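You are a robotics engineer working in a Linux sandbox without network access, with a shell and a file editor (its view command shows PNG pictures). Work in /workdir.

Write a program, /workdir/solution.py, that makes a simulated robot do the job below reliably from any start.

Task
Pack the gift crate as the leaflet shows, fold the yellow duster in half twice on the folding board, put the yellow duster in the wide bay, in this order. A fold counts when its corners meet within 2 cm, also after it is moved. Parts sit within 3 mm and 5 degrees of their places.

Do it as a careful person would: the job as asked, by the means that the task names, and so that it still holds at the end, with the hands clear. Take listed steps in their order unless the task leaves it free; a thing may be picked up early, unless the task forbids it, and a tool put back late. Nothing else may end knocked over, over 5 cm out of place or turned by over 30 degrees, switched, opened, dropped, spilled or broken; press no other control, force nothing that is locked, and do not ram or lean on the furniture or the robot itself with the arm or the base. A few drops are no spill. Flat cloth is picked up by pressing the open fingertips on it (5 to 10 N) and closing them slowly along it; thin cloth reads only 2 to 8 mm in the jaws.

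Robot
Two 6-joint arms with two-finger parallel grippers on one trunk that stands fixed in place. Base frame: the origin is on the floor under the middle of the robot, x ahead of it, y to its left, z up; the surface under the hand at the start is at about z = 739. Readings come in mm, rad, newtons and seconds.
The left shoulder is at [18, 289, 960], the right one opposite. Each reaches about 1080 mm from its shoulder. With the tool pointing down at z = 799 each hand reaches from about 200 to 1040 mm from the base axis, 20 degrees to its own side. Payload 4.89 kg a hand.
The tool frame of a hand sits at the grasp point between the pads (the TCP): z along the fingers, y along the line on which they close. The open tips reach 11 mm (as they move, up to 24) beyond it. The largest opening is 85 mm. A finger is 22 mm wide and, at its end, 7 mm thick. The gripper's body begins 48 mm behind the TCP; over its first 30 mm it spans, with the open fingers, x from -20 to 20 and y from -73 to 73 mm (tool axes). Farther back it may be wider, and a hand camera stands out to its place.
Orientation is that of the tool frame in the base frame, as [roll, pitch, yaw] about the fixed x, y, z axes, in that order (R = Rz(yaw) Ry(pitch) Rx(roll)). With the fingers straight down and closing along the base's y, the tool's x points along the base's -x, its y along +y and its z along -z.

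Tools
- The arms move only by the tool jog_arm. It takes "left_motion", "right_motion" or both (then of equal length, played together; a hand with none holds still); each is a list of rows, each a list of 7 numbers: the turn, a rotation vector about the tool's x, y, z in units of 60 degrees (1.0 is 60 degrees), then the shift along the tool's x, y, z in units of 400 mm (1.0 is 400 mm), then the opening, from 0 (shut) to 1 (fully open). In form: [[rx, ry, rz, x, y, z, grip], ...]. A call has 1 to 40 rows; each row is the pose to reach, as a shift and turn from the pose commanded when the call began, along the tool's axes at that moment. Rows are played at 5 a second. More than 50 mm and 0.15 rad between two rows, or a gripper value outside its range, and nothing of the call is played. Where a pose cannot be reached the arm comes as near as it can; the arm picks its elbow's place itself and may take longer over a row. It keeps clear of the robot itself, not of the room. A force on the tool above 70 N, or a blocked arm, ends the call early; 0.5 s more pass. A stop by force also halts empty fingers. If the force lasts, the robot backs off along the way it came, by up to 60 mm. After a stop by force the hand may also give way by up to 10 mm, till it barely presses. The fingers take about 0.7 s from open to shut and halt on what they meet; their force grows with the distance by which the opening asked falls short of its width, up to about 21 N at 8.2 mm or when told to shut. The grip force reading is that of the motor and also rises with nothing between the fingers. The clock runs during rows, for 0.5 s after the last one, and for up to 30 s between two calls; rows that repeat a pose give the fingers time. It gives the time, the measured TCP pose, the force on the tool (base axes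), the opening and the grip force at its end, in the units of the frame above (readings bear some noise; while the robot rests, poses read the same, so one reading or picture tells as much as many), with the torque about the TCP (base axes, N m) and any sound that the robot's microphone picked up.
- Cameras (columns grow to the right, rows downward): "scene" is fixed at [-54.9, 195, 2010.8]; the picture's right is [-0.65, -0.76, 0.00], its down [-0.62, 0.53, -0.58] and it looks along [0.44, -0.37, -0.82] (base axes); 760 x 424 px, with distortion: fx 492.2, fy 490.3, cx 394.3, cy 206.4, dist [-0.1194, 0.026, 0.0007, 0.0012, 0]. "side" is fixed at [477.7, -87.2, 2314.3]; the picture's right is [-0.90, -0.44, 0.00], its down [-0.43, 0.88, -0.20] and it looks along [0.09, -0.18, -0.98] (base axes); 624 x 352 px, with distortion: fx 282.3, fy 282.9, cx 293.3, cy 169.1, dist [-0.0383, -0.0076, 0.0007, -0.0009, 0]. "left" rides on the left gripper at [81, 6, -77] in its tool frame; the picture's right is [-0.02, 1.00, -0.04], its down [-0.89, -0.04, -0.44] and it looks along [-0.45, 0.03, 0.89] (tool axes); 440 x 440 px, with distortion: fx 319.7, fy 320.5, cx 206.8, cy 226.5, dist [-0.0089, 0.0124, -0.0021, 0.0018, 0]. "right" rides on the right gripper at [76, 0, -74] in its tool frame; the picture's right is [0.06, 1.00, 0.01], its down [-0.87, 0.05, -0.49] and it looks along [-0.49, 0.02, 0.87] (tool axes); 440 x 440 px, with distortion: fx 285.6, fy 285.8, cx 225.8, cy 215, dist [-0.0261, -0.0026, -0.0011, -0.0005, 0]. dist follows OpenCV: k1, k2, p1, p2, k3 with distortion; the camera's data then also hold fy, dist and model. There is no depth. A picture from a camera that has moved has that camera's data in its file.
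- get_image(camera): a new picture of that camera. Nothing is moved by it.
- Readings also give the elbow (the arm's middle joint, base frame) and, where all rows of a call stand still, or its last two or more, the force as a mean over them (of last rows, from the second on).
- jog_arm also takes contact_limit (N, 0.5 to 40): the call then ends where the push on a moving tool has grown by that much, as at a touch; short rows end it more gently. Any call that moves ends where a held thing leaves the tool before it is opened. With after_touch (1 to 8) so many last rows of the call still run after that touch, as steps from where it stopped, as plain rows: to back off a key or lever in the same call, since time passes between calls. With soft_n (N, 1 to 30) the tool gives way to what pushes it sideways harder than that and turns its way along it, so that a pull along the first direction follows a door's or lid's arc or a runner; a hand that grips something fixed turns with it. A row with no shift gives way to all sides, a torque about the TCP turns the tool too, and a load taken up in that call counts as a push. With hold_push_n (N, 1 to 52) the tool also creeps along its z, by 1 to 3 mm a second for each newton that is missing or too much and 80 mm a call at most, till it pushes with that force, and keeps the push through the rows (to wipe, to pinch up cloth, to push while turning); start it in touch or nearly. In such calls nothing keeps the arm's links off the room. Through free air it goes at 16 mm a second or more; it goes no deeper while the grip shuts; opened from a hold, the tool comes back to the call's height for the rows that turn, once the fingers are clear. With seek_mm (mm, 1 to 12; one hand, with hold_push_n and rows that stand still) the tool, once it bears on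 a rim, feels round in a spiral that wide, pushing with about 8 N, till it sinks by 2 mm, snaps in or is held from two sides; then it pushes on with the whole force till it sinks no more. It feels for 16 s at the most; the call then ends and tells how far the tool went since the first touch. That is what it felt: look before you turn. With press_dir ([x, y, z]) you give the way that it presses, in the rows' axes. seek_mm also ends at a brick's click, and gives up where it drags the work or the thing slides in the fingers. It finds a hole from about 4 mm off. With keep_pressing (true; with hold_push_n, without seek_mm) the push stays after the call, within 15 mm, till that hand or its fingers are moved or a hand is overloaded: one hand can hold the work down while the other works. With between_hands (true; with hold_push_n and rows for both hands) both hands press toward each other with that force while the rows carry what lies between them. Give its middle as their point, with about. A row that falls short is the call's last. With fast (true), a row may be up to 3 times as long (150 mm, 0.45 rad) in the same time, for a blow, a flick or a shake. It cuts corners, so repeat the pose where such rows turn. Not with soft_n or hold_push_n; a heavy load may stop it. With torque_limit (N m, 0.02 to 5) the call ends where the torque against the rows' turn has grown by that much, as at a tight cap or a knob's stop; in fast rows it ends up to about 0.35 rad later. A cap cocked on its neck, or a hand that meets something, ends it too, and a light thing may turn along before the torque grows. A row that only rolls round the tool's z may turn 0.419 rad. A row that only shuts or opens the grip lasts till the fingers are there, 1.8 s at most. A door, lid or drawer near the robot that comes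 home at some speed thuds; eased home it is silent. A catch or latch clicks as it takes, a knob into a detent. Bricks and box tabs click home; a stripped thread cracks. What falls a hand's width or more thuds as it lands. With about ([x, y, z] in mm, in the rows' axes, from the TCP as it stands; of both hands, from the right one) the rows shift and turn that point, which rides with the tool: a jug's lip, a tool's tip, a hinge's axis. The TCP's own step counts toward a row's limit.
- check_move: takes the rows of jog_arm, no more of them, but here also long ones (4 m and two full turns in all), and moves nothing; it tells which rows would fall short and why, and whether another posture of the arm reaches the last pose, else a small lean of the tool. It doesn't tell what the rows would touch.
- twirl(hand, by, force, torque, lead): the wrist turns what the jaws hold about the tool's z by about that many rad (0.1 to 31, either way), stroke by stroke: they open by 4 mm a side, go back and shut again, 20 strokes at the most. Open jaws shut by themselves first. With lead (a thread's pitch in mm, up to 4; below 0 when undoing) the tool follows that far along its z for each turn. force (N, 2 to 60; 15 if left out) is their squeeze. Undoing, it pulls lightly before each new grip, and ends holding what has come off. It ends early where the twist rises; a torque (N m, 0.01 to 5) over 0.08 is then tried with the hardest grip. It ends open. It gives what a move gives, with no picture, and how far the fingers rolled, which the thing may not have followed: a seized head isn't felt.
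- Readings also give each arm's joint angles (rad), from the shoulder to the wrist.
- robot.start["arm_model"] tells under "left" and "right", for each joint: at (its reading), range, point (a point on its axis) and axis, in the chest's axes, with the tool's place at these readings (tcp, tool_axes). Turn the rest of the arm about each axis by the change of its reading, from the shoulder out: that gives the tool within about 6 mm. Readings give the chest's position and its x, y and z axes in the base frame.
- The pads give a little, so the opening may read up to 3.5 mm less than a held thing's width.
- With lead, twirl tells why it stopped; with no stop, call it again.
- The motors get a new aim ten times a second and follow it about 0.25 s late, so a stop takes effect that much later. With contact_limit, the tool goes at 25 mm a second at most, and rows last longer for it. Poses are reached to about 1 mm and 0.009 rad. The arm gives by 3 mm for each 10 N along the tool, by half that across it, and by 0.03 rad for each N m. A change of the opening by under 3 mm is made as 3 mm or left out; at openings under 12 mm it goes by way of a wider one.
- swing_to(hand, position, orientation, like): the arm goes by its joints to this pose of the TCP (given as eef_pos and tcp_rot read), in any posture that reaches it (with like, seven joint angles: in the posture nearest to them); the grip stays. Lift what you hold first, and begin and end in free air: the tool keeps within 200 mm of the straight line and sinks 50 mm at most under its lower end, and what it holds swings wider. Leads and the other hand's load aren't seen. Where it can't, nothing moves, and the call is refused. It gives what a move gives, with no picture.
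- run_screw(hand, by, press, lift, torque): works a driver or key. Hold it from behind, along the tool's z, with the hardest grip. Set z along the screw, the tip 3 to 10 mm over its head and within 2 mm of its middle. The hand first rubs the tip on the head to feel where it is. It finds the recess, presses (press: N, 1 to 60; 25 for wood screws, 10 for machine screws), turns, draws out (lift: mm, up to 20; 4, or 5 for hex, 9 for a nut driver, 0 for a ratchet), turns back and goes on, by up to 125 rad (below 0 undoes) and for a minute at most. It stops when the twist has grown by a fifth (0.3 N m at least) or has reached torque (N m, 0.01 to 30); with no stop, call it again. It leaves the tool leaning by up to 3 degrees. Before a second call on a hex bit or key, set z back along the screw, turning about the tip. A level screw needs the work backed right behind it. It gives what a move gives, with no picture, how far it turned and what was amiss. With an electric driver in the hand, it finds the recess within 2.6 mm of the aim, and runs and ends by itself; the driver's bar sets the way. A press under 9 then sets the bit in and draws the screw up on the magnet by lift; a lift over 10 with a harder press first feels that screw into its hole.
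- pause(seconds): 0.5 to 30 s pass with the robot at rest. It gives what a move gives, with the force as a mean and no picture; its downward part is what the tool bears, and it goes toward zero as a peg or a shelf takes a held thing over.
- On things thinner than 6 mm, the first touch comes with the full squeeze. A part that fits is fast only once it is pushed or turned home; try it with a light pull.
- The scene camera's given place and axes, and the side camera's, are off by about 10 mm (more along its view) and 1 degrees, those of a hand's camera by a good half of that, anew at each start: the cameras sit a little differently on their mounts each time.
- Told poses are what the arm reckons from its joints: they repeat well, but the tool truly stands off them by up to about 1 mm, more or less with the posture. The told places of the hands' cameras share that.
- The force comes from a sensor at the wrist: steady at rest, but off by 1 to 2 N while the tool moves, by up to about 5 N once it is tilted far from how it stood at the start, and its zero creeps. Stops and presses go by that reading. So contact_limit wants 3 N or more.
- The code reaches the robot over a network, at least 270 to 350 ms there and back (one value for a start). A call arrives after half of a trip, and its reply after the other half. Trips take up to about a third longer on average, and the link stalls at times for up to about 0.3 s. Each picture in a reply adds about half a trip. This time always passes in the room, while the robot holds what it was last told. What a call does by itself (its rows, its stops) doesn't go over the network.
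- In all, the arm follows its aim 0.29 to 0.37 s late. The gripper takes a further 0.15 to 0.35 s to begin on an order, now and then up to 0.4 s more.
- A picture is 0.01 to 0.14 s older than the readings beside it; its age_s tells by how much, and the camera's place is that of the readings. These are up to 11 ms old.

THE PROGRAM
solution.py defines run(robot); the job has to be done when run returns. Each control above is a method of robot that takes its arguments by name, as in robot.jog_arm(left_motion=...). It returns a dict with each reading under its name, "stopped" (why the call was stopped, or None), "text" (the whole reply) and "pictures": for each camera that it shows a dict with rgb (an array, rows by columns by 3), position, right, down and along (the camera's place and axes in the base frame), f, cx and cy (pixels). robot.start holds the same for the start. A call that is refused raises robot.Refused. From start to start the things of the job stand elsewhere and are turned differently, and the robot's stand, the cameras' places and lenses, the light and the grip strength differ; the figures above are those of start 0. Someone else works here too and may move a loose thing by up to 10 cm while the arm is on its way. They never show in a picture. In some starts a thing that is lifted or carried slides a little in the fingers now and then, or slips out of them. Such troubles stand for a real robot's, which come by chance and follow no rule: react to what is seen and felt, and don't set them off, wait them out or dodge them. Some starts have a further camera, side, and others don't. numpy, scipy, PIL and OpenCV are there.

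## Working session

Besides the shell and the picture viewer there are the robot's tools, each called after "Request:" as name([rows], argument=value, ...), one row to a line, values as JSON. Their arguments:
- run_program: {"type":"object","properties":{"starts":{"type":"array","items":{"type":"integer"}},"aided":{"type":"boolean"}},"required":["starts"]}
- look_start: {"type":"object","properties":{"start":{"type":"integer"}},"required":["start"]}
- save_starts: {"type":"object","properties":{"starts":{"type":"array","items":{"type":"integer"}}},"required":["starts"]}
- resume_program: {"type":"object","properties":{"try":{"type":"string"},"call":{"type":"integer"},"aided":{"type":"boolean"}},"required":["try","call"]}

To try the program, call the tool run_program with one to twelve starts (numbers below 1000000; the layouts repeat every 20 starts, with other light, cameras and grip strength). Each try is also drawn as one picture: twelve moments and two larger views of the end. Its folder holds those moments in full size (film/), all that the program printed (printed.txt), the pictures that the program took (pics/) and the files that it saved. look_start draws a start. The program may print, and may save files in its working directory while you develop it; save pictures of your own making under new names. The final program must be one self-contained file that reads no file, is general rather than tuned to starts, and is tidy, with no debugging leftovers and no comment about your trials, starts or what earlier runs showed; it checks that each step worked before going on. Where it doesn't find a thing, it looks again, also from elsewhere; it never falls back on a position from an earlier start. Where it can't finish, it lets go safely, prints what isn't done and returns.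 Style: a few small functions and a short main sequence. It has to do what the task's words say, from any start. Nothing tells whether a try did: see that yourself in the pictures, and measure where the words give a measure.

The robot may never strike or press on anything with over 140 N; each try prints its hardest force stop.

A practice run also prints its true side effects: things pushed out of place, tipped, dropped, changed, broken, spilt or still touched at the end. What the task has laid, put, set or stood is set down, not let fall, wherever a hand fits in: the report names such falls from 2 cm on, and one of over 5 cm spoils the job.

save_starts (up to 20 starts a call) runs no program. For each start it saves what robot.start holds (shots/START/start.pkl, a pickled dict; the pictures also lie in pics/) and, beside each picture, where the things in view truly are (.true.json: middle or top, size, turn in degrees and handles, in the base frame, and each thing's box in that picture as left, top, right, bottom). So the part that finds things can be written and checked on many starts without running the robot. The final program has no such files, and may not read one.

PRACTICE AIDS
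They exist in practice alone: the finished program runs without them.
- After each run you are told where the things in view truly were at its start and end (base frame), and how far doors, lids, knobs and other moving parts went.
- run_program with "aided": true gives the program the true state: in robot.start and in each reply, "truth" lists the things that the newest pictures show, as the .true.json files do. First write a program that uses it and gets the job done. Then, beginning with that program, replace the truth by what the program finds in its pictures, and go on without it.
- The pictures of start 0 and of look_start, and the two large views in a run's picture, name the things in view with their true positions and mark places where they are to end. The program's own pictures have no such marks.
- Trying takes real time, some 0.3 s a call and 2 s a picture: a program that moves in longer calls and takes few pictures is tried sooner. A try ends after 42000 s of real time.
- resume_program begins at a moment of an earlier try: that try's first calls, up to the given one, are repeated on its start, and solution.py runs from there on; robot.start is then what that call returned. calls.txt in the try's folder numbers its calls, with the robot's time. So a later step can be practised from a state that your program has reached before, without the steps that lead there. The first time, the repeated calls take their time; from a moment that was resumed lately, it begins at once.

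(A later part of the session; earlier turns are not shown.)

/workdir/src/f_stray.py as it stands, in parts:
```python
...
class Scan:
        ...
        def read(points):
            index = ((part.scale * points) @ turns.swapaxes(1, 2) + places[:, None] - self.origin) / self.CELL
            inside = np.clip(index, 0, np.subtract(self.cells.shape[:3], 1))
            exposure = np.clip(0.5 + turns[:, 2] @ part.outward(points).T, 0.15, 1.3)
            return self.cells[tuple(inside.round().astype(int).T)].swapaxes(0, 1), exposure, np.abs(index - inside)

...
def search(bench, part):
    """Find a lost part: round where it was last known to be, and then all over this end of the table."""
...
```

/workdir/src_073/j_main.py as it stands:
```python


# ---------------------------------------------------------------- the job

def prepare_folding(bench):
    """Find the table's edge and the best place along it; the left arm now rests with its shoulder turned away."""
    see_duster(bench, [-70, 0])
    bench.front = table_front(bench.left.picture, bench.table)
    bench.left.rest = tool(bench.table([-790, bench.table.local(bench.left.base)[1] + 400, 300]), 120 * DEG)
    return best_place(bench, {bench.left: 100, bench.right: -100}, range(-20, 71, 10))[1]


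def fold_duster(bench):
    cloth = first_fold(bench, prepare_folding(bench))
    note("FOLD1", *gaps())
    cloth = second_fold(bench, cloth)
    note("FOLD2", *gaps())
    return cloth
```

```bash
cd /workdir && cat src/i_fold.py src/j_main.py && cat t_j.py
```

```text
# ---------------------------------------------------------------- folding the duster

WIDE = 72  # the jaws' opening as they go round the edge
THIN, DOUBLE, LAYERED, ON_END = 1.1, 1.75, 2.25, 7  # the least they read on one layer, two, more and an upright hem
LEANS = {"left": (30, 45, 55), "right": (0, 15, 30, 45)}
RISE, FALL = ((0.2, 54, 20), (0.53, 116, 5), (0.6, 110, -15)), ((0.8, 72, -30), (0.95, 40, -30), (1, 16, -30))
JUT = 24  # how far the packet is pushed out over the table's edge
TRAILING = 62  # how far the carried packet's far end lies behind the jaws
# The jaws' way into the bay: x and y in its axes, height and slant.
OVER_WALL = ((0, 110, 64, 35), (6, 82, 63, 35), (10, 55, 62, 35), (9, 8, 46, 35), (5, -22, 29, 25), (3, -38, 17, 5))
TRUNK = Box(Pose([0, 0, 0]), [-300, -530, 700], [180, 530, 820])

# Where the jaws shut, out from the table's edge and up from the board, and how far out and down they dive before.
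Bite = namedtuple("Bite", "out height berth depth")
# The side of a corner (1 is left), how far from it the jaws take the edge, how far off the mark they aim,
# how far they go sideways to shift it by a millimetre, and the least that they read on it.
Corner = namedtuple("Corner", "side inset aim gearing least")
RIGHT_CORNER, LEFT_CORNER = Corner(-1, 34, (-5, -5.5), 1.25, THIN), Corner(1, 34, (-11, 4), 1.25, THIN)
DOUBLED_CORNER = Corner(1, 54, (-13, 1), 0.7, DOUBLE)


def hem_bite(overhang):
    out, height, depth = np.clip([0.4 * overhang - 1, 0.4 * overhang - 8, overhang + 7], [4, -4, 28], [12, 4, 38])
    return Bite(out, height, 28, depth)


class Hold:
    """A hand that takes an edge of the cloth by its faces at this y.

    It slants back from the table and leans out to its own side; at the table's edge it is turned that way
    by the skew in place of so much of the lean, which keeps its wrist higher. The angles are in degrees.
    """

    def __init__(self, bench, arm, y, bite, lean, skew, slant):
        self.bench, self.arm, self.bite, self.lean, self.skew, self.slant = bench, arm, bite, lean, skew, slant
        self.place, self.last_slant, self.way = np.array([bench.front - bite.out, y]), slant, None

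    def pose(self, place, height, slant, opening=0, yaw=0, skew=0):
        """With the near fingertip at the place."""
        side, corner = self.arm.side, [np.clip(-self.lean / 2, -9, 9), 0, tip_reach(opening)]
        frame = over_board(self.bench, place, height, yaw - side * skew) @ Pose([0, 0, 0], turn([0, -slant * DEG, 0]))
        return frame @ tool([opening / 2, 0, 0], side * 90 * DEG, (skew - self.lean) * DEG) @ Pose(corner).inverse()

    def scoop(self, opening=WIDE):
        """The way down in front of the table, up under the hanging edge, and on to where the jaws shut."""
        slant, last, front, (x, y) = self.slant, self.last_slant, self.bench.front, self.place
        _, top, berth, depth = self.bite
        stops = ((berth + 2, 20, 25), (berth, -depth, slant - 10 * (slant > 40)),
                 (4 + max(48 - slant, 0) / 5, -5 - depth, slant), (4.5, -20, slant),
                 (max(front - x, 4), min(top - 6, 2), (slant + last) / 2), (front - x, top, last))
        return [self.pose([front - out, y], height, slant, opening, 0, self.skew) for out, height, slant in stops]

    def level_out(self):
        """End the scoop with the pads as near to level as there is room for."""
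        while self.last_slant < 72 and self.room(self.scoop(0)[-1], 0) > 6:
            self.last_slant += 1

    def raised(self):
        """Holding the edge up, out of the other arm's way."""
        return self.pose(self.place + [12, 0], max(self.bite.height, 14), 0)

    def stops(self):
        return self.scoop() + [self.scoop(0)[-1], self.raised()]

    def room(self, pose, opening):
        """The margin that the arm has to the trunk, the other shoulder, the table and the things on it."""
        arm, bench, other = self.arm, self.bench, self.bench.other(self.arm)
        if not arm.reaches(pose):
            return -99
        spheres, hand, shoulder = arm.spheres(pose), pose(hand_points(opening)), other.shoulder(other.rest)
        things = [box for thing in bench.others(None) for box in thing.solids()]
        table = Box(bench.table, [bench.front, -700, -60], [500, 900, 0])
        return min(arm.posture(pose)[1] - 155, TRUNK.distance(spheres).min() - 22,
                   cdist(spheres, shoulder).min() - 125, cdist(hand, shoulder).min() - 80,
                   min(box.distance(spheres).min() for box in things + [table]) - 65,
                   min(box.distance(hand).min() for box in things) - 10)

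    def lowest_slant(self, place, height, slant):
        """The first slant, from this one up, at which the hand gets to the place."""
        return next((s for s in range(slant, 50, 5) if self.room(self.pose(place, height, s), 16) > -5), 99)

    def strain(self):
        """How awkward it is to take the edge and lay it on the far one."""
        room = min(self.room(pose, WIDE) for pose in self.stops())
        if room < -8:
            return np.inf
        return (self.lowest_slant(self.place + [245, 0], 14, -30) + 1.5 * (56 - self.slant) + self.skew / 5
                + abs(self.lean - 30) / 5 + 3 * max(20 - room, 0))


def holds_at(bench, arm, y, bite=hem_bite(17), leans=None, slants=(56, 48, 40)):
    return [Hold(bench, arm, y, bite, lean, skew, slant) for lean in leans or LEANS[arm.name]
            for skew in range(0, min(lean, 30) + 1, 15) for slant in slants]


def manageable(bench, holds):
    """Those of the holds that the arm can get to, the easiest first, each with its way to the table's edge."""
    for hold in sorted((hold for hold in holds if hold.strain() < np.inf), key=Hold.strain):
        arm, stops = hold.arm, hold.stops()
        for height in (115, 40) if arm is bench.left else (115,):
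            hold.way = bench.route(arm, arm.pose, stops[0], height)
            if hold.way and can_follow({arm: hold.way + stops}):
                yield hold
                break


def choose_holds(bench, choices):
    """One hold from each arm's choice, the easiest that the arms can take one after the other, or None."""
    teams = itertools.product(*(itertools.islice(manageable(bench, holds), 2 * len(choices)) for holds in choices))
    for team in sorted(teams, key=lambda team: sum(map(Hold.strain, team))):
        if can_follow({hold.arm: hold.way + hold.stops() for hold in team}):
            return team
        note("clash", *[(hold.arm.name, round(hold.place[1]), hold.lean, hold.skew, hold.slant) for hold in team])
    note("no team", [round(holds[0].place[1]) for holds in choices])
    return None


def best_place(bench, offsets, ys):
    """The strain at the place along the table's edge where these hands, at their offsets, fold best, and its y."""
    def choices(y):
        return [holds_at(bench, arm, y + offset) for arm, offset in offsets.items()]

    strains = [sum(min(map(Hold.strain, holds)) for holds in choices(y)) for y in ys]
    places = sorted(zip(ndimage.maximum_filter1d(strains, 3) + np.abs(np.subtract(ys, 15)) / 3, ys))
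    return next((place for place in places if all(choose_holds(bench, choices(place[1] + off)) for off in (-7, 7))),
                (np.inf, places[0][1]))


def offer(bench, cloth, edge, yaw, goal, opening):
    """Push the cloth out of this yaw till a point of its edge is at the goal's x and its middle at the goal's y."""
    ahead = 6 - FIRM_HALF - goal[0] + (edge - cloth.centre) @ toward(yaw)
    grip = cloth.foothold(cloth.centre + ahead * toward(yaw), yaw, opening + 8)
    x = max(goal[0] + (grip - edge) @ toward(yaw), -FIRM_HALF)
    return slide(bench, [(grip, yaw), ([(grip[0] + x) / 2, goal[1]], 0), ([x, goal[1]], 0)], opening, 12)


def near_corner(bench, cloth, side):
    """Where the overhanging corner on that side would lie if it did not droop, judged by the far edge."""
    x = max(bench.front + 10, cloth.corners[1 if side > 0 else 2][0] + 15)
    return np.array([cloth.far_corner(side)[0] - bench.duster, side * cloth.extent([x, 0], 90 * side)])


def near_edge(bench, cloth, corner):
    """The point of the near edge that is to be taken by this corner."""
    if cloth.outline[:, 0].min() < bench.front:
        return near_corner(bench, cloth, corner.side) - [3, corner.side * corner.inset]
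    return cloth.along_edge(cloth.corners[1 if corner.side > 0 else 2], corner.inset, 180 + 45 * corner.side)


def lengthwise(cloth):
    """The direction of the once-folded cloth, in degrees."""
    return bearing(np.subtract(*cloth.midline(-20))) / DEG


def present(bench, cloth, corners, overhang, y):
    """Push the cloth square to the table's edge at y, till these corners jut out so far. None if it rolls under."""
    for _ in range(2):
        edge = np.array([near_edge(bench, cloth, corner) for corner in corners])
        yaw = bearing(edge[1] - edge[0]) / DEG - 90.8 if len(edge) > 1 else lengthwise(cloth)
        cloth = offer(bench, cloth, edge.mean(0), np.clip(yaw, -25, 25), [bench.front - overhang - 6, y], 72)
        if any(-cloth.extent(near_edge(bench, cloth, corner), 180) > bench.front - 2 for corner in corners):
            note("ROLLED", *gaps())
            return None
        excess = np.array([bench.front - overhang - near_corner(bench, cloth, corner.side)[0] for corner in corners])
        note("over", (overhang + excess).round(), *gaps())
        if np.abs(excess).max() < 8:
            break
    return cloth


def shut(hold, widths):
    for width in widths:
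        insist({hold.arm: [hold.scoop(width)[-1]]}, width, step=5)


def take_edge(hold, least, leeway=np.inf):
    """Scoop the edge up and shut the jaws. Tells whether they hold it and have moved the cloth by under the leeway."""
    arm, pictures = hold.arm, []
    arm.move(*hold.way, opening=WIDE, step=BRISK + 0.01)
    note("hold", hold.arm.name, round(hold.place[1]), hold.lean, hold.skew, hold.slant, round(hold.strain()))
    if arm.move(*hold.scoop()[1:], step=12):
        return False
    for widths in ([54, 36], [18], [0]):
        shut(hold, widths)
        pictures.append(arm.look())
    note("took", hold.arm.width, *gaps())
    note("jolt", round(jolt(pictures, hold.bench.table), 1))
    return arm.width > least and jolt(pictures, hold.bench.table) < leeway


def flatten_hem(hold):
    """A hem that stands on end between the pads would slip out: draw it flat."""
    if hold.arm.width > ON_END:
        shut(hold, [22])
        hold.place[0] -= 8
        shut(hold, (22, 0))
        note("ON END", hold.arm.width)
    return THIN < hold.arm.width < ON_END


def put_back(bench, holds):
    note("PUT BACK")
    for hold in reversed(holds):
        opening = 18 if hold.arm.width < ON_END else 45
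        shut(hold, (0, opening))
        insist({hold.arm: [hold.scoop(opening)[0], bench.aloft(hold.scoop(opening)[0], 60)]})
        bench.park(hold.arm)


def take_corners(bench, cloth, corners, leeway):
    """Each arm takes the near edge by its corner. Returns the holds with their corners, or nothing."""
    choices, holds = [], {}
    bench.park(bench.other(next(iter(corners))))
    for arm, corner in corners.items():
        x, y = near_corner(bench, cloth, corner.side)
        choices.append(holds_at(bench, arm, y - corner.side * corner.inset, hem_bite(bench.front - x)))
    for hold in choose_holds(bench, choices) or ():
        holds[hold] = corners[hold.arm]
        if not (take_edge(hold, holds[hold].least, leeway) and flatten_hem(hold)):
            put_back(bench, holds)
            return {}
        insist({hold.arm: [hold.raised()]}, step=8)
    return holds


def swing(goals, stages, step=10):
    """Take the held edge through stages of its share of the way, height and slant. Tells whether it is still held."""
    for share, height, slant in stages:
        poses = {}
        for hold, goal in goals.items():
            place = hold.place + share * (goal - hold.place)
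            poses[hold.arm] = [hold.pose(place, height, min(hold.lowest_slant(place, height, slant), 48))]
        insist(poses, step=step)
        note("p", share, [hold.arm.width for hold in goals], *gaps())
        if min(hold.arm.width for hold in goals) < THIN:
            return False
    return True


def landing(bench, cloth, hold, corner, picture=None):
    """Where the jaws must come down for their corner to meet the far one; the picture shows what has shifted."""
    drift = cloth.drift(picture, bench.table, corner.side) if picture else 0
    near, far = near_corner(bench, cloth, corner.side), cloth.far_corner(corner.side)
    spare = 0.4 * (bench.front + cloth.extent(hold.place, 180))  # of a long overhang, more juts out of the jaws
    return np.add([far[0] + drift - spare, hold.place[1] + corner.gearing * (far - near)[1]], corner.aim)


def turn_over(bench, cloth, holds):
    """Carry the held edge over like a page, follow the far edge if that has slid, and let go. Tells whether it held."""
    goals = {hold: landing(bench, cloth, hold, corner) - [5, 0] for hold, corner in holds.items()}
    if not swing(goals, RISE + FALL):
        return False
    for _ in range(2):
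        before = goals
        goals = {hold: landing(bench, cloth, hold, corner, hold.arm.look()) for hold, corner in holds.items()}
        miss = max(abs(goals[hold] - before[hold])[0] for hold in holds)
        note("AIM", [(before[hold].round(1).tolist(), goals[hold].round(1).tolist()) for hold in holds])
        if not swing(goals, FALL if miss > 3 else FALL[-1:]):
            return False
        if miss <= 3:
            break
    [hold.arm.look() for hold in holds]  # DEBUG
    insist({hold.arm: [hold.arm.pose] for hold in goals}, 16)
    return swing(goals, ((1.09, 22, -30), (1.05, 70, 0)), step=7)


def fold(bench, cloth, y, corners, overhang=18, leeway=np.inf):
    """Lay the near edge on the far one, each arm by its corner. Tells whether that worked; if not, it is laid back."""
    bench.duster = np.clip(cloth.length() - 6, DUSTER - 20, DUSTER + 20)
    cloth = present(bench, cloth, corners.values(), overhang, y)
    holds = cloth and take_corners(bench, cloth, corners, leeway)
    if holds and not turn_over(bench, cloth, holds):
        insist({hold.arm: [hold.pose(hold.place + [x, 0], x, 20) for x in (100, 50)] + [hold.raised()]
                for hold in holds})
        put_back(bench, holds)
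        return False
    return bool(holds)


def pat(bench, cloth, corners, layers):
    """Lay curled corners flat with the fingertips, coming down on them from the inside."""
    arm = bench.left
    for corner in corners:
        outward = cloth.yaw + 45 + 90 * corner
        start, end = (over_board(bench, cloth.corners[corner] - (7 + rise) * toward(outward), layers - 0.5 + rise,
                                 wrap(outward + 90, 180)) @ fingertips(0) for rise in (36, 0))
        approach(bench, arm, within_reach(arm, start), 0)
        insist({arm: [within_reach(arm, pose) for pose in (end, end, end, end + 40 * UP)]}, step=7)
        note("pat", *gaps())
    return see_duster(bench, [-50, cloth.centre[1]])


def is_folded(bench, cloth, times):
    """Whether the cloth has the size that it should have when it is folded once or twice."""
    return np.abs(np.sort(cloth.size) - 8 - bench.duster / np.array([2, times])).max() < 24


def first_fold(bench, y):
    """Spread the duster and fold it with both hands; each new try brings another of its edges to the front."""
    for shift, leeway in ((0, 4), (0, 4), (14, 4), (-14, 6), (7, 8), (0, np.inf), (-7, np.inf)):
        cloth = spread(bench, see_duster(bench), y + shift)
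        note("FLAT", is_flat(cloth), bench.front, y)
        folded = fold(bench, cloth, y + shift, {bench.right: RIGHT_CORNER, bench.left: LEFT_CORNER}, leeway=leeway)
        cloth = see_duster(bench, [-50, y])
        if folded and is_folded(bench, cloth, 1):
            return pat(bench, cloth, (3, 0), 2)
        dangle(bench, cloth, y)
    raise Failed("the first fold does not come off")


def turn_strip(bench, cloth, y):
    """Pull the once-folded cloth round by its ends till it lies along x with its open side on the left."""
    if cloth.size[1] > cloth.size[0]:
        cloth = pull(bench, cloth, cloth.midline(-80)[0], [60, cloth.centre[1] - 95], [135, y / 2 - 30], twist=40)
    note("turn", *gaps())
    for x in (-140, 135, -140, 135, -140):
        end = cloth.midline(160 if x < 0 else -20)[0]
        cloth = pull(bench, cloth, end, [x, y] + (end - [x, y]) * [0.5, 0.15], [x, y], twist=-lengthwise(cloth))
        note("turn", *gaps())
        if x < 0 and all(abs(end[1] - y) < 26 for end in cloth.midline(0)):
            break
    return cloth


def second_fold(bench, cloth, places):
    """Fold the strip with one hand; the places are the arms with the ys that suit them, the better one first."""
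    for (arm, y), overhang in zip([places[0], places[0], places[1], places[0]], (17, 13, 17, 21)):
        note("fold2", arm.name, y)
        folded = fold(bench, turn_strip(bench, cloth, y), y, {arm: DOUBLED_CORNER}, overhang)
        cloth = see_duster(bench, [-50, y])
        if folded and is_folded(bench, cloth, 2):
            return crease(bench, pat(bench, cloth, (0,), 4))
        cloth = pull(bench, cloth, cloth.midline(0)[0], [135, y])
    raise Failed("the second fold does not come off")


def crease(bench, cloth):
    """Press the last fold flat where the jaws are to take it."""
    return slide(bench, [(cloth.midline(180)[0] + 5 * toward(cloth.yaw), cloth.yaw)], 14, 16)


def take_packet(bench, cloth):
    """The right hand takes the folded duster by its last fold; it tries again if it has not caught all layers."""
    length = np.linalg.norm(np.subtract(*cloth.midline(0)))
    for y, more, least in ((-72, 0, LAYERED), (-84, 4, LAYERED), (-78, 0, THIN)):
        spine = cloth.midline(0)[0] - length * toward(cloth.yaw)
        cloth = offer(bench, cloth, spine, cloth.yaw, [bench.front - JUT - more, y], 36)
        bench.park(bench.left)
        bite = Bite(-2 - more, 18 + more, JUT + 6, 32)
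        good, steep = ([holds_at(bench, bench.right, cloth.middle[1] + 2, bite, (0, 15, 25), slants)]
                       for slants in ((56, 48, 40), (36,)))
        for hold in choose_holds(bench, good) or choose_holds(bench, steep) or ():
            hold.level_out()
            if take_edge(hold, least):
                return hold
            put_back(bench, [hold])
        cloth = see_duster(bench, [-80, -40])
    raise Failed("the folded duster does not stay in the jaws")


def trail(hold, bay):
    """A way for the hand round the packet's far end and over the crate's wall, on which the packet is only pulled."""
    tail = hold.place + [TRAILING, 0]
    stops = [(bay([x, y, 0])[:2], height, slant) for x, y, height, slant in OVER_WALL]
    yaws = np.linspace(0, bearing(tail - stops[0][0]) / DEG, 7)
    way = [hold.pose(tail - TRAILING * toward(yaw), 64, 32, 0, yaw) for yaw in yaws]
    for place, height, slant in stops:
        yaw = bearing(tail - place) / DEG
        way.append(hold.pose(place, height, slant, 0, yaw))
        tail = place + TRAILING * toward(yaw)
    return way


def lay_in_bay(bench, hold):
    """Trail the packet into the wide bay, as far as it stays held; on its way out the hand wipes the held edge down."""
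    arm, bay = hold.arm, bench.crate.bay()
    for pose in trail(hold, bench.table.inverse() @ bay):
        if arm.width > THIN:
            insist({arm: [within_reach(arm, pose)]}, step=10)
            note("c", hold.arm.width, *gaps())
    watch()
    insist({arm: [arm.pose]}, 18)
    insist({arm: [arm.pose + bay.R @ [0, -18, 42]]}, step=5)
    arm.move(bench.aloft(arm.pose, 115))
    arm.move(arm.pose, opening=FULL_OPENING)


def lies_in_bay(bench):
    """Whether the wide bay shows about as much yellow as the folded duster has."""
    bay = bench.crate.bay()
    picture = bench.view(bench.right, bench.table.local(bay.p), 300, 60, 0) or bench.right.look()
    area = (yellowness(picture, bay(sheet(np.arange(-85, 85), np.arange(-85, 85), 8))) > 0).sum()
    note("BAY", round(area / (bench.duster / 2) ** 2, 2))
    return area > 0.7 * (bench.duster / 2) ** 2


def put_away(bench, cloth):
    for _ in range(3):
        lay_in_bay(bench, take_packet(bench, cloth))
        if lies_in_bay(bench):
            return
        cloth = see_duster(bench, [-80, -40])
        if not is_folded(bench, cloth, 2):
            break
    raise Failed("the duster has slipped from the jaws")


# ---------------------------------------------------------------- the job

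def plan_folds(bench):
    """Find the table's edge, the y along it for the first fold, and the arms and ys for the second."""
    see_duster(bench, [-70, 0])
    bench.front = table_front(bench.left.picture, bench.table)
    turned_away = bench.table([-790, bench.table.local(bench.left.base)[1] + 400, 300])
    bench.left.rest = tool(turned_away, 120 * DEG)
    left = best_place(bench, {bench.left: 11}, range(-70, 101, 10))
    bench.park(bench.left)
    right = best_place(bench, {bench.right: 11}, range(-70, 91, 10))
    both = best_place(bench, {bench.right: -96, bench.left: 96}, range(-20, 71, 10))
    note("PLACES", both, left, right)
    singly = [(bench.right, right[1]), (bench.left, left[1])]
    return both[1], singly if right <= left else singly[::-1]


def fold_duster(bench):
    y, places = plan_folds(bench)
    cloth = first_fold(bench, y)
    note("FOLD1", *gaps())
    cloth = second_fold(bench, cloth, places)
    note("FOLD2", *gaps())
    return cloth


def let_go(bench, arm):
    """Set down what the hand still holds, and take it out of the way."""
    if arm.load and arm.width > 2:
        lay_down(bench, arm)
    elif not bench.parked(arm):
        withdraw(bench, arm, min(arm.width + 16, FULL_OPENING))


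def run(robot):
    bench = Bench(robot)
    not_done = ["packing the gift crate", "folding the duster", "putting the duster in the wide bay"]
    try:
        take_stock(bench)
        for part in bench.parts:
            pack(bench, part)
        keep(bench)  # DEBUG
        note("PACKED")
        not_done.pop(0)
        packet = fold_duster(bench)
        not_done.pop(0)
        put_away(bench, packet)
        note("END", *gaps())
        print("Done: the crate is packed and the folded duster lies in its wide bay.")
    except (Failed, robot.Refused) as trouble:
        note("FAILED", trouble)
        print(f"Not done: {', '.join(not_done)}. Reason: {trouble}.")
        for arm in bench.arms:
            with contextlib.suppress(Failed, robot.Refused):
                let_go(bench, arm)
from dev import *
exec(use('a_','b_','c_','d_','g_'))
def flows(table,P,x0,x1):
    points=table(sheet(np.arange(-170,60),np.arange(-160,200),BOARD_TOP+3))
    sh=[np.uint8(np.exp(p.sample(points)[0][...,0])-11.5) for p in P]
    x=table.local(points)[...,0]; seen=np.all([yellowness(p,points)>0 for p in P],0)&(x>x0)&(x<x1)
    b,f=(cv2.DISOpticalFlow_create(2).calc(sh[1],s,None)[seen] for s in sh[::2])
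    return '%5d b%3d%3d f%3d%3d'%(seen.sum(),*np.median(b,0)[::-1].round(),*np.median(f,0)[::-1].round()) if seen.any() else 'none'.ljust(21)
def triples(r):
  for d in sorted(glob.glob(f'runs/{r}_start*')):
    L=[x for x in looks(globals(),d) if 'take_edge' in x[1]['by'] and 'first_fold' in x[1]['by']]
    for i in range(0,len(L),3):
        t=L[i][1]['table']; T=level(t[:3],t[3]); c=[T.local([t for t in l['truth'] if 'duster' in t['name']][0]['own_corners']) for p,l in L[i:i+3]]
        far=np.argsort(-c[0][:,0])[:2]; yield d[-4:]+L[i][1]['arm'][0],T,[p for p,l in L[i:i+3]],(c[2]-c[1])[far,:2].round().astype(int).ravel()
if __name__=='__main__':
  for n,T,P,tr in triples('097'): print(n,'%3d'*4%tuple(tr),'|',flows(T,P,-150,-80),'|',flows(T,P,-80,40))
```

```bash
cd /workdir && python3 t_j.py 2>&1 | tail -50; cat t_j2.py | head -30
```

```text
1031r   0  0  0  0 |  7841 b -2  1 f -1 -1 | 13580 b -3  1 f  0 -1
1031l  -3  2 -1  1 |  9954 b -3  2 f -2  0 | 23479 b -4  2 f -2  1
1031r   0  0  1 -2 |  7551 b -2  0 f  0 -2 | 11753 b -3  0 f  0 -2
1031l   0  0  0  0 | 11443 b -2  2 f  2 -2 | 20846 b -3  2 f  3 -1
1032r   2  0  0  0 | 12004 b -1 -1 f  0 -2 | 21244 b -2  0 f  1 -1
1032l   0  0 -6  6 | 12262 b -2  1 f  2 -2 | 23020 b -2  1 f  2  1
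1035r  -5 -5 -2 -4 | 13808 b -2  0 f -3 -2 | 30827 b -2  0 f -3 -4
1035r   0  0  0  0 | 11427 b -3  0 f -1  0 | 19801 b -5  0 f  1 -1
1035r   0  0  0 -1 | 13662 b -1  0 f -2 -1 | 29895 b -2  0 f  0 -1
1035l  -1  0 -1  1 |  4738 b -2  1 f -1  1 | 11836 b -4  2 f -4  3
1035r   0  0  1  0 | 11447 b -2  0 f  2 -1 | 17705 b -3  0 f  3 -1
1035l   0  1  0  0 |  7580 b -4  3 f -1  1 |  6074 b -4  3 f  1  0
1038r   0  0  0  0 |  8774 b -2 -1 f  1  0 | 13369 b -3 -1 f  1  0
1038l   0  0  0  0 |  4706 b -1  1 f  2 -1 |  7981 b -2  1 f  3 -2
1039r   0 -1 -1  0 | 15662 b -2  0 f  1  1 | 32225 b -3  0 f  2  0
1039l   0  0  0  0 | 13770 b -2  1 f  3 -2 | 24039 b -4  1 f  5 -2
1042r   0  0  0  0 |  8753 b  3  2 f  2  1 |  3800 b  4  3 f  3  0
1042r  -1 -1  1 -1 |  8526 b -2  0 f -3 -1 |  3699 b -2  0 f  0 -2
1042r  -5 -4 -1 -3 |  7272 b -1  0 f -5 -3 |  3462 b -1  0 f -4 -3
1042r   0  0  0  0 |  8714 b -1  0 f -2  0 |  3465 b -2  0 f -1 -1
1042l  -1  1 -2  1 |  5409 b -3  2 f  1 -2 |  3739 b -1  1 f  3 -1
1044r  -1 -6  0  0 | 10065 b -2  0 f -3 -3 | 22098 b -3  0 f -2 -5
1044r   0  0  0  0 | 10006 b -1  1 f  1  0 | 21764 b -1  0 f  2  0
1044l   0  0  0  0 | 14188 b -2  1 f  1 -1 | 25894 b -3  1 f  4 -1
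1045r   0  0  0  0 | 13864 b -1 -1 f -2 -1 | 16859 b -2  0 f  0 -1
1045l   0  0  0  0 | 11565 b -2  1 f  4 -3 | 16411 b -3  1 f  7 -4
from dev import *
exec(use('a_','b_','c_','d_','g_'))
L=list(looks(globals(),'runs/095_start1012')); t=L[0][1]['table']; T=level(t[:3],t[3])
pts=T(sheet(np.arange(-120,110),np.arange(-160,220),BOARD_TOP+3)); ims=[]
for p,l in L[1:]:
    tone,cl=p.sample(pts); ims.append(np.uint8(np.clip(np.exp(tone)-12,0,255)*cl[...,None]))
for p,l in L[1:]:
    ims.append(np.uint8(np.dstack([yellowness(p,pts)*127+127]*3)))
save('v/a.png',tile(ims,3))
```

```bash
cd /workdir && cat t_q.py t_c.py; for r in 090 097; do python3 t_q.py $r; python3 t_c.py $r; done
```

```text
import sys,glob,re,ast,numpy as np
def C(l): return np.array(ast.literal_eval(l[l.rindex('[['):]))
for r in sys.argv[1:]:
  for d in sorted(glob.glob(f'runs/{r}_start*')):
    L=open(d+'/notes.txt').read().split('\n')
    i1=[i for i,l in enumerate(L) if 'FOLD1' in l]; i2=[i for i,l in enumerate(L) if 'FOLD2' in l]
    if not i1: continue
    c0=C([l for l in L[:i1[0]] if ' over ' in l][-1]); c1=C(L[i1[0]])
    far=sorted(np.argsort(-c0[:,0])[:2],key=lambda k:c0[k,1]); near=sorted(np.argsort(c0[:,0])[:2],key=lambda k:c0[k,1])
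    f=lambda v:'%4d%4d'%tuple(v[:2])
    cl=C([l for l in L[:i1[0]] if ' p 1 ' in l][-1])
    o=d[5:].replace('_start','_').ljust(8)+'held R'+f(cl[near[0]]-cl[far[0]])+' L'+f(cl[near[1]]-cl[far[1]])+' | F1 R'+f(c1[near[0]]-c1[far[0]])+' L'+f(c1[near[1]]-c1[far[1]])
    if i2:
        c0=C([l for l in L[:i2[0]] if ' over ' in l][-1]); c2=C(L[i2[0]]); k=int(c0[far[1],0]>c0[far[0],0])
        b,bt,t,tt=far[k],near[k],near[1-k],far[1-k]
        o+=' | pre'+f(c0[bt]-c0[b])+f(c0[t]-c0[tt])+' | F2 layers'+f(c2[bt]-c2[b])+','+f(c2[t]-c2[b])+','+f(c2[tt]-c2[b])+' '+[l for l in L[:i2[0]] if ' hold ' in l][-1].split()[2][0]
    print(o)
# python3 t_c.py RUN...  : largest corner gap through the carry
import sys,glob,re,ast
for r in sys.argv[1:]:
    for d in sorted(glob.glob(f'runs/{r}_start*'),key=lambda s:int(s.split('start')[1])):
        try: t=open(d+'/notes.txt').read()
        except: continue
        if ' c ' not in t: continue
        t=t[max(0,t.rfind('FOLD2')-5):] if 'FOLD2' in t else t
        out=[]
        for l in t.split('\n'):
            m=re.search(r'(FOLD2|took|c|END|offer)\S* ([\d.]+ )?(\[\d[^\]]*\])',l)
            if m: out.append(('' if m[1]=='c' else m[1][0]+':')+str(max(ast.literal_eval(m[3]))))
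            m=re.search(r'hold (.*)',l)
            if m: out.append('('+m[1]+')')
        print(d[5:].replace('_start','_'),' '.join(out))
090_1001held R -15 -10 L  10 -10 | F1 R  -8  -9 L  21  -7 | pre   6  -9   9  19 | F2 layers   7  -9,   6  -8,   5 -18 r
090_1002held R  -4  15 L -12   8 | F1 R  14  12 L -10   9
090_1003held R  -8  -6 L -21   4 | F1 R   0   0 L -13  -1 | pre  -1   1  -1 -14 | F2 layers   0   1,  -2 -10,  -7   4 r
090_1004held R   0  12 L -15  12 | F1 R   8  10 L -12  10 | pre -14   8 -12 -10 | F2 layers -13   8,   3  -5, -17  11 r
090_1005held R -18  10 L -11 -13 | F1 R   6  -9 L  36 -13 | pre   7   7  10  36 | F2 layers  11   7, -10  11, -11 -23 l
090_1008held R -11  -4 L -17   4 | F1 R   2  -3 L  -4   0 | pre   1   4  -1  -3 | F2 layers   0   5,   2   4,  -3   7 l
090_1009held R -12  -1 L   2 -25 | F1 R  -6  -2 L   9 -25 | pre   0  -4  13   6 | F2 layers   0  -4,  -7  -3,  -4  -6 l
090_1010held R  -9   7 L -10  -4 | F1 R  -7   5 L   2  -1 | pre  -6  -6  -3   1 | F2 layers  -6  -6,  -3   1,  -8   3 l
090_1012held R   0  -6 L -20   7 | F1 R  16  -2 L  -7   2 | pre   0  16  -1  -8 | F2 layers   1  16,  -9  17, -14  27 l
090_1016held R -11  -5 L   0  -5 | F1 R  -3  -4 L  12  -5 | pre   2  -6   5   9 | F2 layers   0  -6,   6  -5,   2  -7 r
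090_1018held R  -6   6 L -12   0 | F1 R  -4   1 L  -1   3 | pre  -5  -4  -9  -1 | F2 layers  -5  -4,   0  -3,  -6   0 r
090_1029held R -10   2 L -13   5 | F1 R   0   2 L  -6   5 | pre  -7   4  -8  -5 | F2 layers  -6   3,  -3  -5, -16   2 l
090_1001 F:19 (right -76 25 0 56 13) t:13 13 13 14 12 13 13 13 12 22 16 11 9 9 E:8
090_1003 F:15 (right -70 25 15 40 49) t:15 14 14 13 13 13 13 13 13 16 16 16 15 16 E:15
090_1004 F:25 (right -74 15 15 40 43) t:26 26 26 25 26 26 26 26 26 23 25 25 25 26 E:27
090_1005 F:36 (right -71 15 15 40 93) t:35 37 37 37 36 36 37 36 36 37 39 39 38 34 E:35
090_1008 F:8 (right -74 15 15 40 101) t:6 6 7 6 6 8 5 6 6 19 18 14 15 15 E:15
090_1009 F:9 (right -72 25 15 40 83) t:9 8 8 10 7 7 7 9 7 6 16 11 10 11 E:11
090_1010 F:9 (right -71 0 0 48 49) t:9 8 8 9 8 8 8 9 8 8 19 10 9 9 E:9
090_1012 F:30 (right -72 25 15 40 83) t:29 28 28 28 29 28 29 29 32 36 36 33 32 33 E:33
090_1016 F:10 (right -69 0 0 40 53) t:9 10 11 11 11 11 11 11 11 15 21 10 9 9 E:9
090_1018 F:10 (right -70 25 15 40 72) t:11 15 15 15 18 17 16 17 15 20 27 25 21 19 E:17
090_1029 F:16 (right -73 25 15 40 80) t:23 25 24 25 26 26 27 23 22 24 36 39 40 41 E:41
097_1031held R  -3   0 L -19   4 | F1 R   2  -1 L -13   1 | pre  -1   1  -2 -15 | F2 layers   3   0,   1  -9,  -7   5 r
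097_1032held R  -9   5 L  -4  -9 | F1 R  -2   3 L  25 -11 | pre  -1  -3   6  26 | F2 layers  -1  -3,   5  11,  10 -12 l
097_1035held R  -5  -8 L -22   8 | F1 R   2  -1 L -12  -3 | pre   0   2   3 -11 | F2 layers   0   5,  -2  -5,  -7   8 r
097_1038held R  -5   1 L  -1   2 | F1 R   1   0 L   6   1 | pre  -5   2  -8   2 | F2 layers  -4   2,   8   1,  -1   2 r
097_1039held R  -4   5 L  -6   3 | F1 R  -1   7 L   4   4 | pre  -8  -2  -5   2 | F2 layers  -6  -3,  -7   1, -14   2 l
097_1042held R   0   7 L -14  -3 | F1 R   7   0 L  -2  -1 | pre   1   5   0  -1 | F2 layers   3   5,   3   6,  -1  12 l
097_1044held R  -2  -2 L -19   2 | F1 R   7  -2 L -13   2 | pre   1   7  -1 -13 | F2 layers   1   8,  -1  -3,  -5  10 r
097_1045held R -11 -10 L -18   4 | F1 R   3  -6 L  -6  -7 | pre   6   2   3  -5 | F2 layers  12  -1,  -4   3,  -3   9 l
097_1031 F:16 (right -72 0 0 48 41) t:16 16 15 16 16 17 17 18 19 24 26 19 19 19 E:19
097_1032 F:23 (right -69 25 15 40 83) t:25 26 27 27 27 28 27 27 26 28 24 26 24 23 E:23
097_1035 F:13 (right -72 25 15 48 37) t:12 12 11 12 12 11 12 13 12 16 19 12 13 13 E:13
097_1038 F:12 (right -71 25 15 40 71) t:11 11 11 12 12 12 12 11 11 11 16 8 7 7 E:7
097_1039 F:14 (right -71 25 0 56 -24) t:12 10 8 8 7 7 7 6 5 5 8 6 6 7 E:7
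097_1042 F:18 (right -72 15 0 36 92) t:20 16 15 16 17 18 19 20 21 24 33 26 25 25 E:24
097_1044 F:14 (right -71 15 15 40 49) t:13 13 13 12 13 13 13 13 14 15 17 16 14 14 E:15
097_1045 F:18 (right -74 15 15 40 90) t:16 16 15 15 15 15 15 16 18 20 27 17 16 23 E:19
```

```bash
cd /workdir; cat t_m2.py; cat t_w2.py
```

```text
import sys,glob,re,ast,numpy as np
def C(l): return np.array(ast.literal_eval(l[l.rindex('[['):]))
for r in sys.argv[1:]:
  for d in sorted(glob.glob(f'runs/{r}_start*')):
    L=open(d+'/notes.txt').read().split('\n')
    i1=[i for i,l in enumerate(L) if 'FOLD1' in l]
    if not i1: continue
    M=L[:i1[0]]; g=lambda w,k=-1:[l for l in M if w in l][k]
    c0=C(g(' over ')); c1=C(L[i1[0]]); far=sorted(np.argsort(-c0[:,0])[:2],key=lambda k:c0[k,1]); near=sorted(np.argsort(c0[:,0])[:2],key=lambda k:c0[k,1])
    f=lambda v:''.join('%4d'%x for x in np.ravel(v))
    a,b,e=C(g(' took ',-2)),C(g('p 0.2')),C(g(' p 1 '))
    print(d[5:].split('start')[1].ljust(4),' '.join(g('hold right').split()[4:7]).rjust(8),'dy',f((c0[far]-c0[near])[:,1]),'|take',f((a-c0)[far,0]),'|.2',f((b-a)[far,0]),'|1',f((e-b)[far,0]),'|y',f((e-c0)[far,1].mean()),'|E',f((c1[near]-c1[far])[:,:2].T))
import sys,glob,re,ast,numpy as np
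def C(l): return np.array(ast.literal_eval(l[l.rindex('[['):]))
R=[]
for r in sys.argv[1:]:
  for d in sorted(glob.glob(f'runs/{r}_start*')):
    L=open(d+'/notes.txt').read().split('\n')
    i1=[i for i,l in enumerate(L) if 'FOLD1' in l]
    if not i1: continue
    M=L[i1[0]:]; it=[i for i,l in enumerate(M) if ' took ' in l]
    if not it: continue
    i=it[0]; w=float(M[i].split()[2]); o=[l for l in M[:i] if ' over ' in l][-1]; c0=C(o); near=np.argsort(c0[:,0])[:2]
    p=[l for l in M[i:i+12] if ' p 0.53' in l]; q=[l for l in M[i:i+22] if ' p 1.05' in l]
    gap=lambda l:int(np.linalg.norm(np.subtract(*C(l)[near])))
    far=np.argsort(-c0[:,0])[:2]; yank=np.linalg.norm((C(M[i])-c0)[far,:2],axis=1).max()
    e=max(ast.literal_eval('['+q[0].split('[')[2])) if q else -1
    R.append((w,f"{d.split('start')[1]}:{w}/{p[0].split()[3][1:-1] if p else ''} o{o.split()[2][1:-2]} y{yank:.0f} g{gap(o)}>{gap(p[0]) if p else ''} E{e}"))
print(' | '.join(s for w,s in sorted(R)))
```

```bash
cd /workdir && ls runs | cut -d_ -f1 | uniq -c | tail -26 | awk '{printf "%s:%s ",$2,$1}'; echo; cat > t_all.py <<'E'
import sys,glob,re,ast,numpy as np
def C(l): return np.array(ast.literal_eval(l[l.rindex('[['):]))
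R=[]
for r in sys.argv[1:]:
  for d in sorted(glob.glob(f'runs/{r}_start*')):
    try: L=open(d+'/notes.txt').read().split('\n')
    except: continue
    i1=[i for i,l in enumerate(L) if 'FOLD1' in l]
    if not i1: continue
    M=L[:i1[0]]; g=lambda w,k=-1:[l for l in M if w in l][k]
    c0=C(g(' over ')); c1=C(L[i1[0]]); far=sorted(np.argsort(-c0[:,0])[:2],key=lambda k:c0[k,1]); near=sorted(np.argsort(c0[:,0])[:2],key=lambda k:c0[k,1])
    f=lambda v:''.join('%4d'%x for x in np.ravel(v))
    ov=[float(x) for x in re.search(r'\[([^\]]*)\]',g(' over '))[1].split()]
    w=[float(g(' took ',k).split()[2]) for k in (-2,-1)]
    a,b=C(g(' took ',-2)),C(g(' took '))
    j=[np.linalg.norm((a-c0)[far,:2],axis=1).max(),np.linalg.norm((b-a)[far,:2],axis=1).max()]
    E=(c1[near]-c1[far])[:,:2]
    f2=[l for l in L if 'FOLD2' in l]; en=[l for l in L if ' END' in l and 'ON END' not in l]
    mx=lambda l:max(ast.literal_eval(re.search(r'\[\d[^\]]*\]',l[0])[0])) if l else -1
    R.append((np.linalg.norm(E,axis=1).max(),d[5:].replace('_start','_').ljust(9)+'ov'+f(ov)+' w %.1f %.1f'%tuple(w)+' j'+f(j)+' dy'+f((c0[far]-c0[near])[:,1])+' E'+f(E[0])+','+f(E[1])+' F2 %d END %d'%(mx(f2),mx(en))))
for e,s in sorted(R): print('%3d'%e,s)
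E
python3 t_all.py 08? 09?
```

```text
072:12 073:12 074:12 075:3 076:12 077:12 078:8 079:12 080:6 081:12 082:1 083:12 084:1 085:1 086:1 087:1 088:1 089:1 090:12 091:1 092:1 093:1 094:1 095:1 096:12 097:12 
  2 081_177  ov  21  10 w 1.7 1.9 j   0   1 dy -16 -19 E  -1   2,   1   1 F2 9 END 13
  3 081_176  ov   9  14 w 1.7 1.7 j   0   2 dy  17   2 E   1   3,   2   2 F2 13 END 14
  3 083_171  ov  23  15 w 1.7 1.7 j   0   1 dy -29 -26 E  -3  -1,   2   0 F2 9 END 7
  4 083_187  ov  20  13 w 1.7 1.7 j   0   0 dy  -9 -12 E  -4   0,  -3   2 F2 6 END 4
  4 090_1008 ov  18  17 w 1.5 1.5 j   6   1 dy   8   9 E   2  -3,  -4   0 F2 8 END 15
  4 081_172  ov  16  22 w 1.7 1.7 j   0   0 dy  11  -1 E   2   2,   4  -1 F2 9 END 9
  4 081_178  ov  18  17 w 1.6 1.6 j   0   1 dy -13 -15 E  -2  -1,  -1   4 F2 12 END 11
  4 083_184  ov  20  19 w 1.5 1.5 j   0   1 dy  10   2 E   3  -1,   4   1 F2 11 END 11
  4 090_1018 ov  12  20 w 1.7 1.7 j   0   0 dy   6   1 E  -4   1,  -1   3 F2 10 END 17
  5 081_174  ov  24  17 w 1.5 1.5 j   0   0 dy -17 -14 E  -1   1,   4   3 F2 7 END 5
  5 081_175  ov  22  13 w 11.6 1.6 j   0   0 dy  -7 -24 E   4   3,   4  -3 F2 13 END 6
  5 083_181  ov  22  14 w 1.5 1.5 j   1   0 dy -21 -11 E  -5   1,   3  -1 F2 11 END 9
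  5 083_182  ov  19  20 w 1.5 1.5 j   0   0 dy  -1  -2 E  -5  -1,   3  -3 F2 7 END 10
  5 081_179  ov  16  19 w 1.6 1.6 j   0   0 dy   6  -4 E   3   1,   5  -3 F2 8 END 4
  6 083_186  ov  16  19 w 1.6 1.6 j   0   1 dy  -3   0 E  -3   3,   6   0 F2 13 END 8
  6 097_1038 ov  21  13 w 1.7 1.7 j   0   0 dy  -6 -13 E   1   0,   6   1 F2 12 END 7
  7 097_1042 ov  17  27 w 1.5 1.5 j   0   2 dy  16  17 E   7   0,  -2  -1 F2 18 END 24
  7 097_1039 ov  18  20 w 1.6 1.6 j   1   1 dy  -3  -3 E  -1   7,   4   4 F2 14 END 7
  7 083_183  ov  27  18 w 1.5 1.5 j   3   0 dy  -2   1 E  -2  -7,  -4  -4 F2 7 END 11
  7 090_1029 ov  12  18 w 1.7 1.7 j   0   0 dy  -3  -5 E   0   2,  -6   5 F2 16 END 41
  8 081_173  ov  17  10 w 1.6 1.6 j   0   0 dy  -6 -11 E   7   4,   1   2 F2 10 END 6
  8 081_162  ov  23  20 w 1.6 1.6 j   1   0 dy   3   6 E   2  -6,   5  -7 F2 9 END 13
  8 090_1010 ov  12  16 w 1.5 1.5 j   0   0 dy   9   1 E  -7   5,   2  -1 F2 9 END 9
  9 083_189  ov  20  23 w 1.6 1.3 j   0   1 dy -10 -12 E  -6   3,  -9   2 F2 10 END 35
  9 097_1045 ov  21  11 w 1.7 1.7 j   0   0 dy   2  11 E   3  -6,  -6  -7 F2 18 END 19
 11 081_188  ov  23   9 w 1.5 2.0 j   0   0 dy  -7 -14 E  -1  -6, -11   2 F2 11 END 15
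 11 083_185  ov  21  13 w 1.6 1.6 j   3   0 dy  -6  10 E   0  -3,  -6 -10 F2 14 END 14
 12 083_180  ov  24  11 w 1.7 1.7 j   0   0 dy -20 -22 E -12  -1,   3   4 F2 11 END 12
 12 097_1035 ov  18  16 w 1.6 1.6 j   1   1 dy   2  11 E   2  -1, -12  -3 F2 13 END 13
 13 090_1016 ov  18  11 w 1.6 1.6 j   0  10 dy -16  -9 E  -3  -4,  12  -5 F2 10 END 9
 13 090_1003 ov  26  17 w 1.5 1.5 j   1   1 dy  -6   4 E   0   0, -13  -1 F2 15 END 15
 13 097_1031 ov  21  18 w 1.7 1.7 j   2   0 dy   7   4 E   2  -1, -13   1 F2 16 END 19
 13 097_1044 ov  18  18 w 1.5 1.5 j   0   1 dy  11   5 E   7  -2, -13   2 F2 14 END 15
 15 090_1004 ov  16  15 w 1.7 2.0 j   1  11 dy   0  -1 E   8  10, -12  10 F2 25 END 27
 16 090_1012 ov  11  10 w 1.7 1.7 j  18   5 dy  10  16 E  16  -2,  -7   2 F2 30 END 33
 18 081_149  ov  25  18 w 1.5 1.5 j   1   2 dy  -1  15 E  18  -2,  -9  -2 F2 25 END -1
 18 090_1002 ov  14  13 w 1.6 1.6 j  14   0 dy   1  -3 E  14  12, -10   9 F2 -1 END -1
 19 083_149  ov  20  10 w 1.5 2.4 j   1   2 dy  -5  12 E  19   1, -13   0 F2 31 END 39
 19 083_176  ov  19  19 w 1.7 1.7 j   0   0 dy   7  -1 E   6  -1, -19   4 F2 -1 END -1
 22 090_1001 ov  19  10 w 1.7 1.7 j   1   3 dy -17 -13 E  -8  -9,  21  -7 F2 19 END 8
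 26 090_1009 ov  14  18 w 1.4 1.4 j   0   0 dy   2  -2 E  -6  -2,   9 -25 F2 9 END 11
 27 097_1032 ov  21  30 w 1.5 2.4 j   2   8 dy   6   5 E  -2   3,  25 -11 F2 23 END 23
 38 090_1005 ov  22  16 w 2.1 2.1 j  15   1 dy -10 -16 E   6  -9,  36 -13 F2 36 END 35
```

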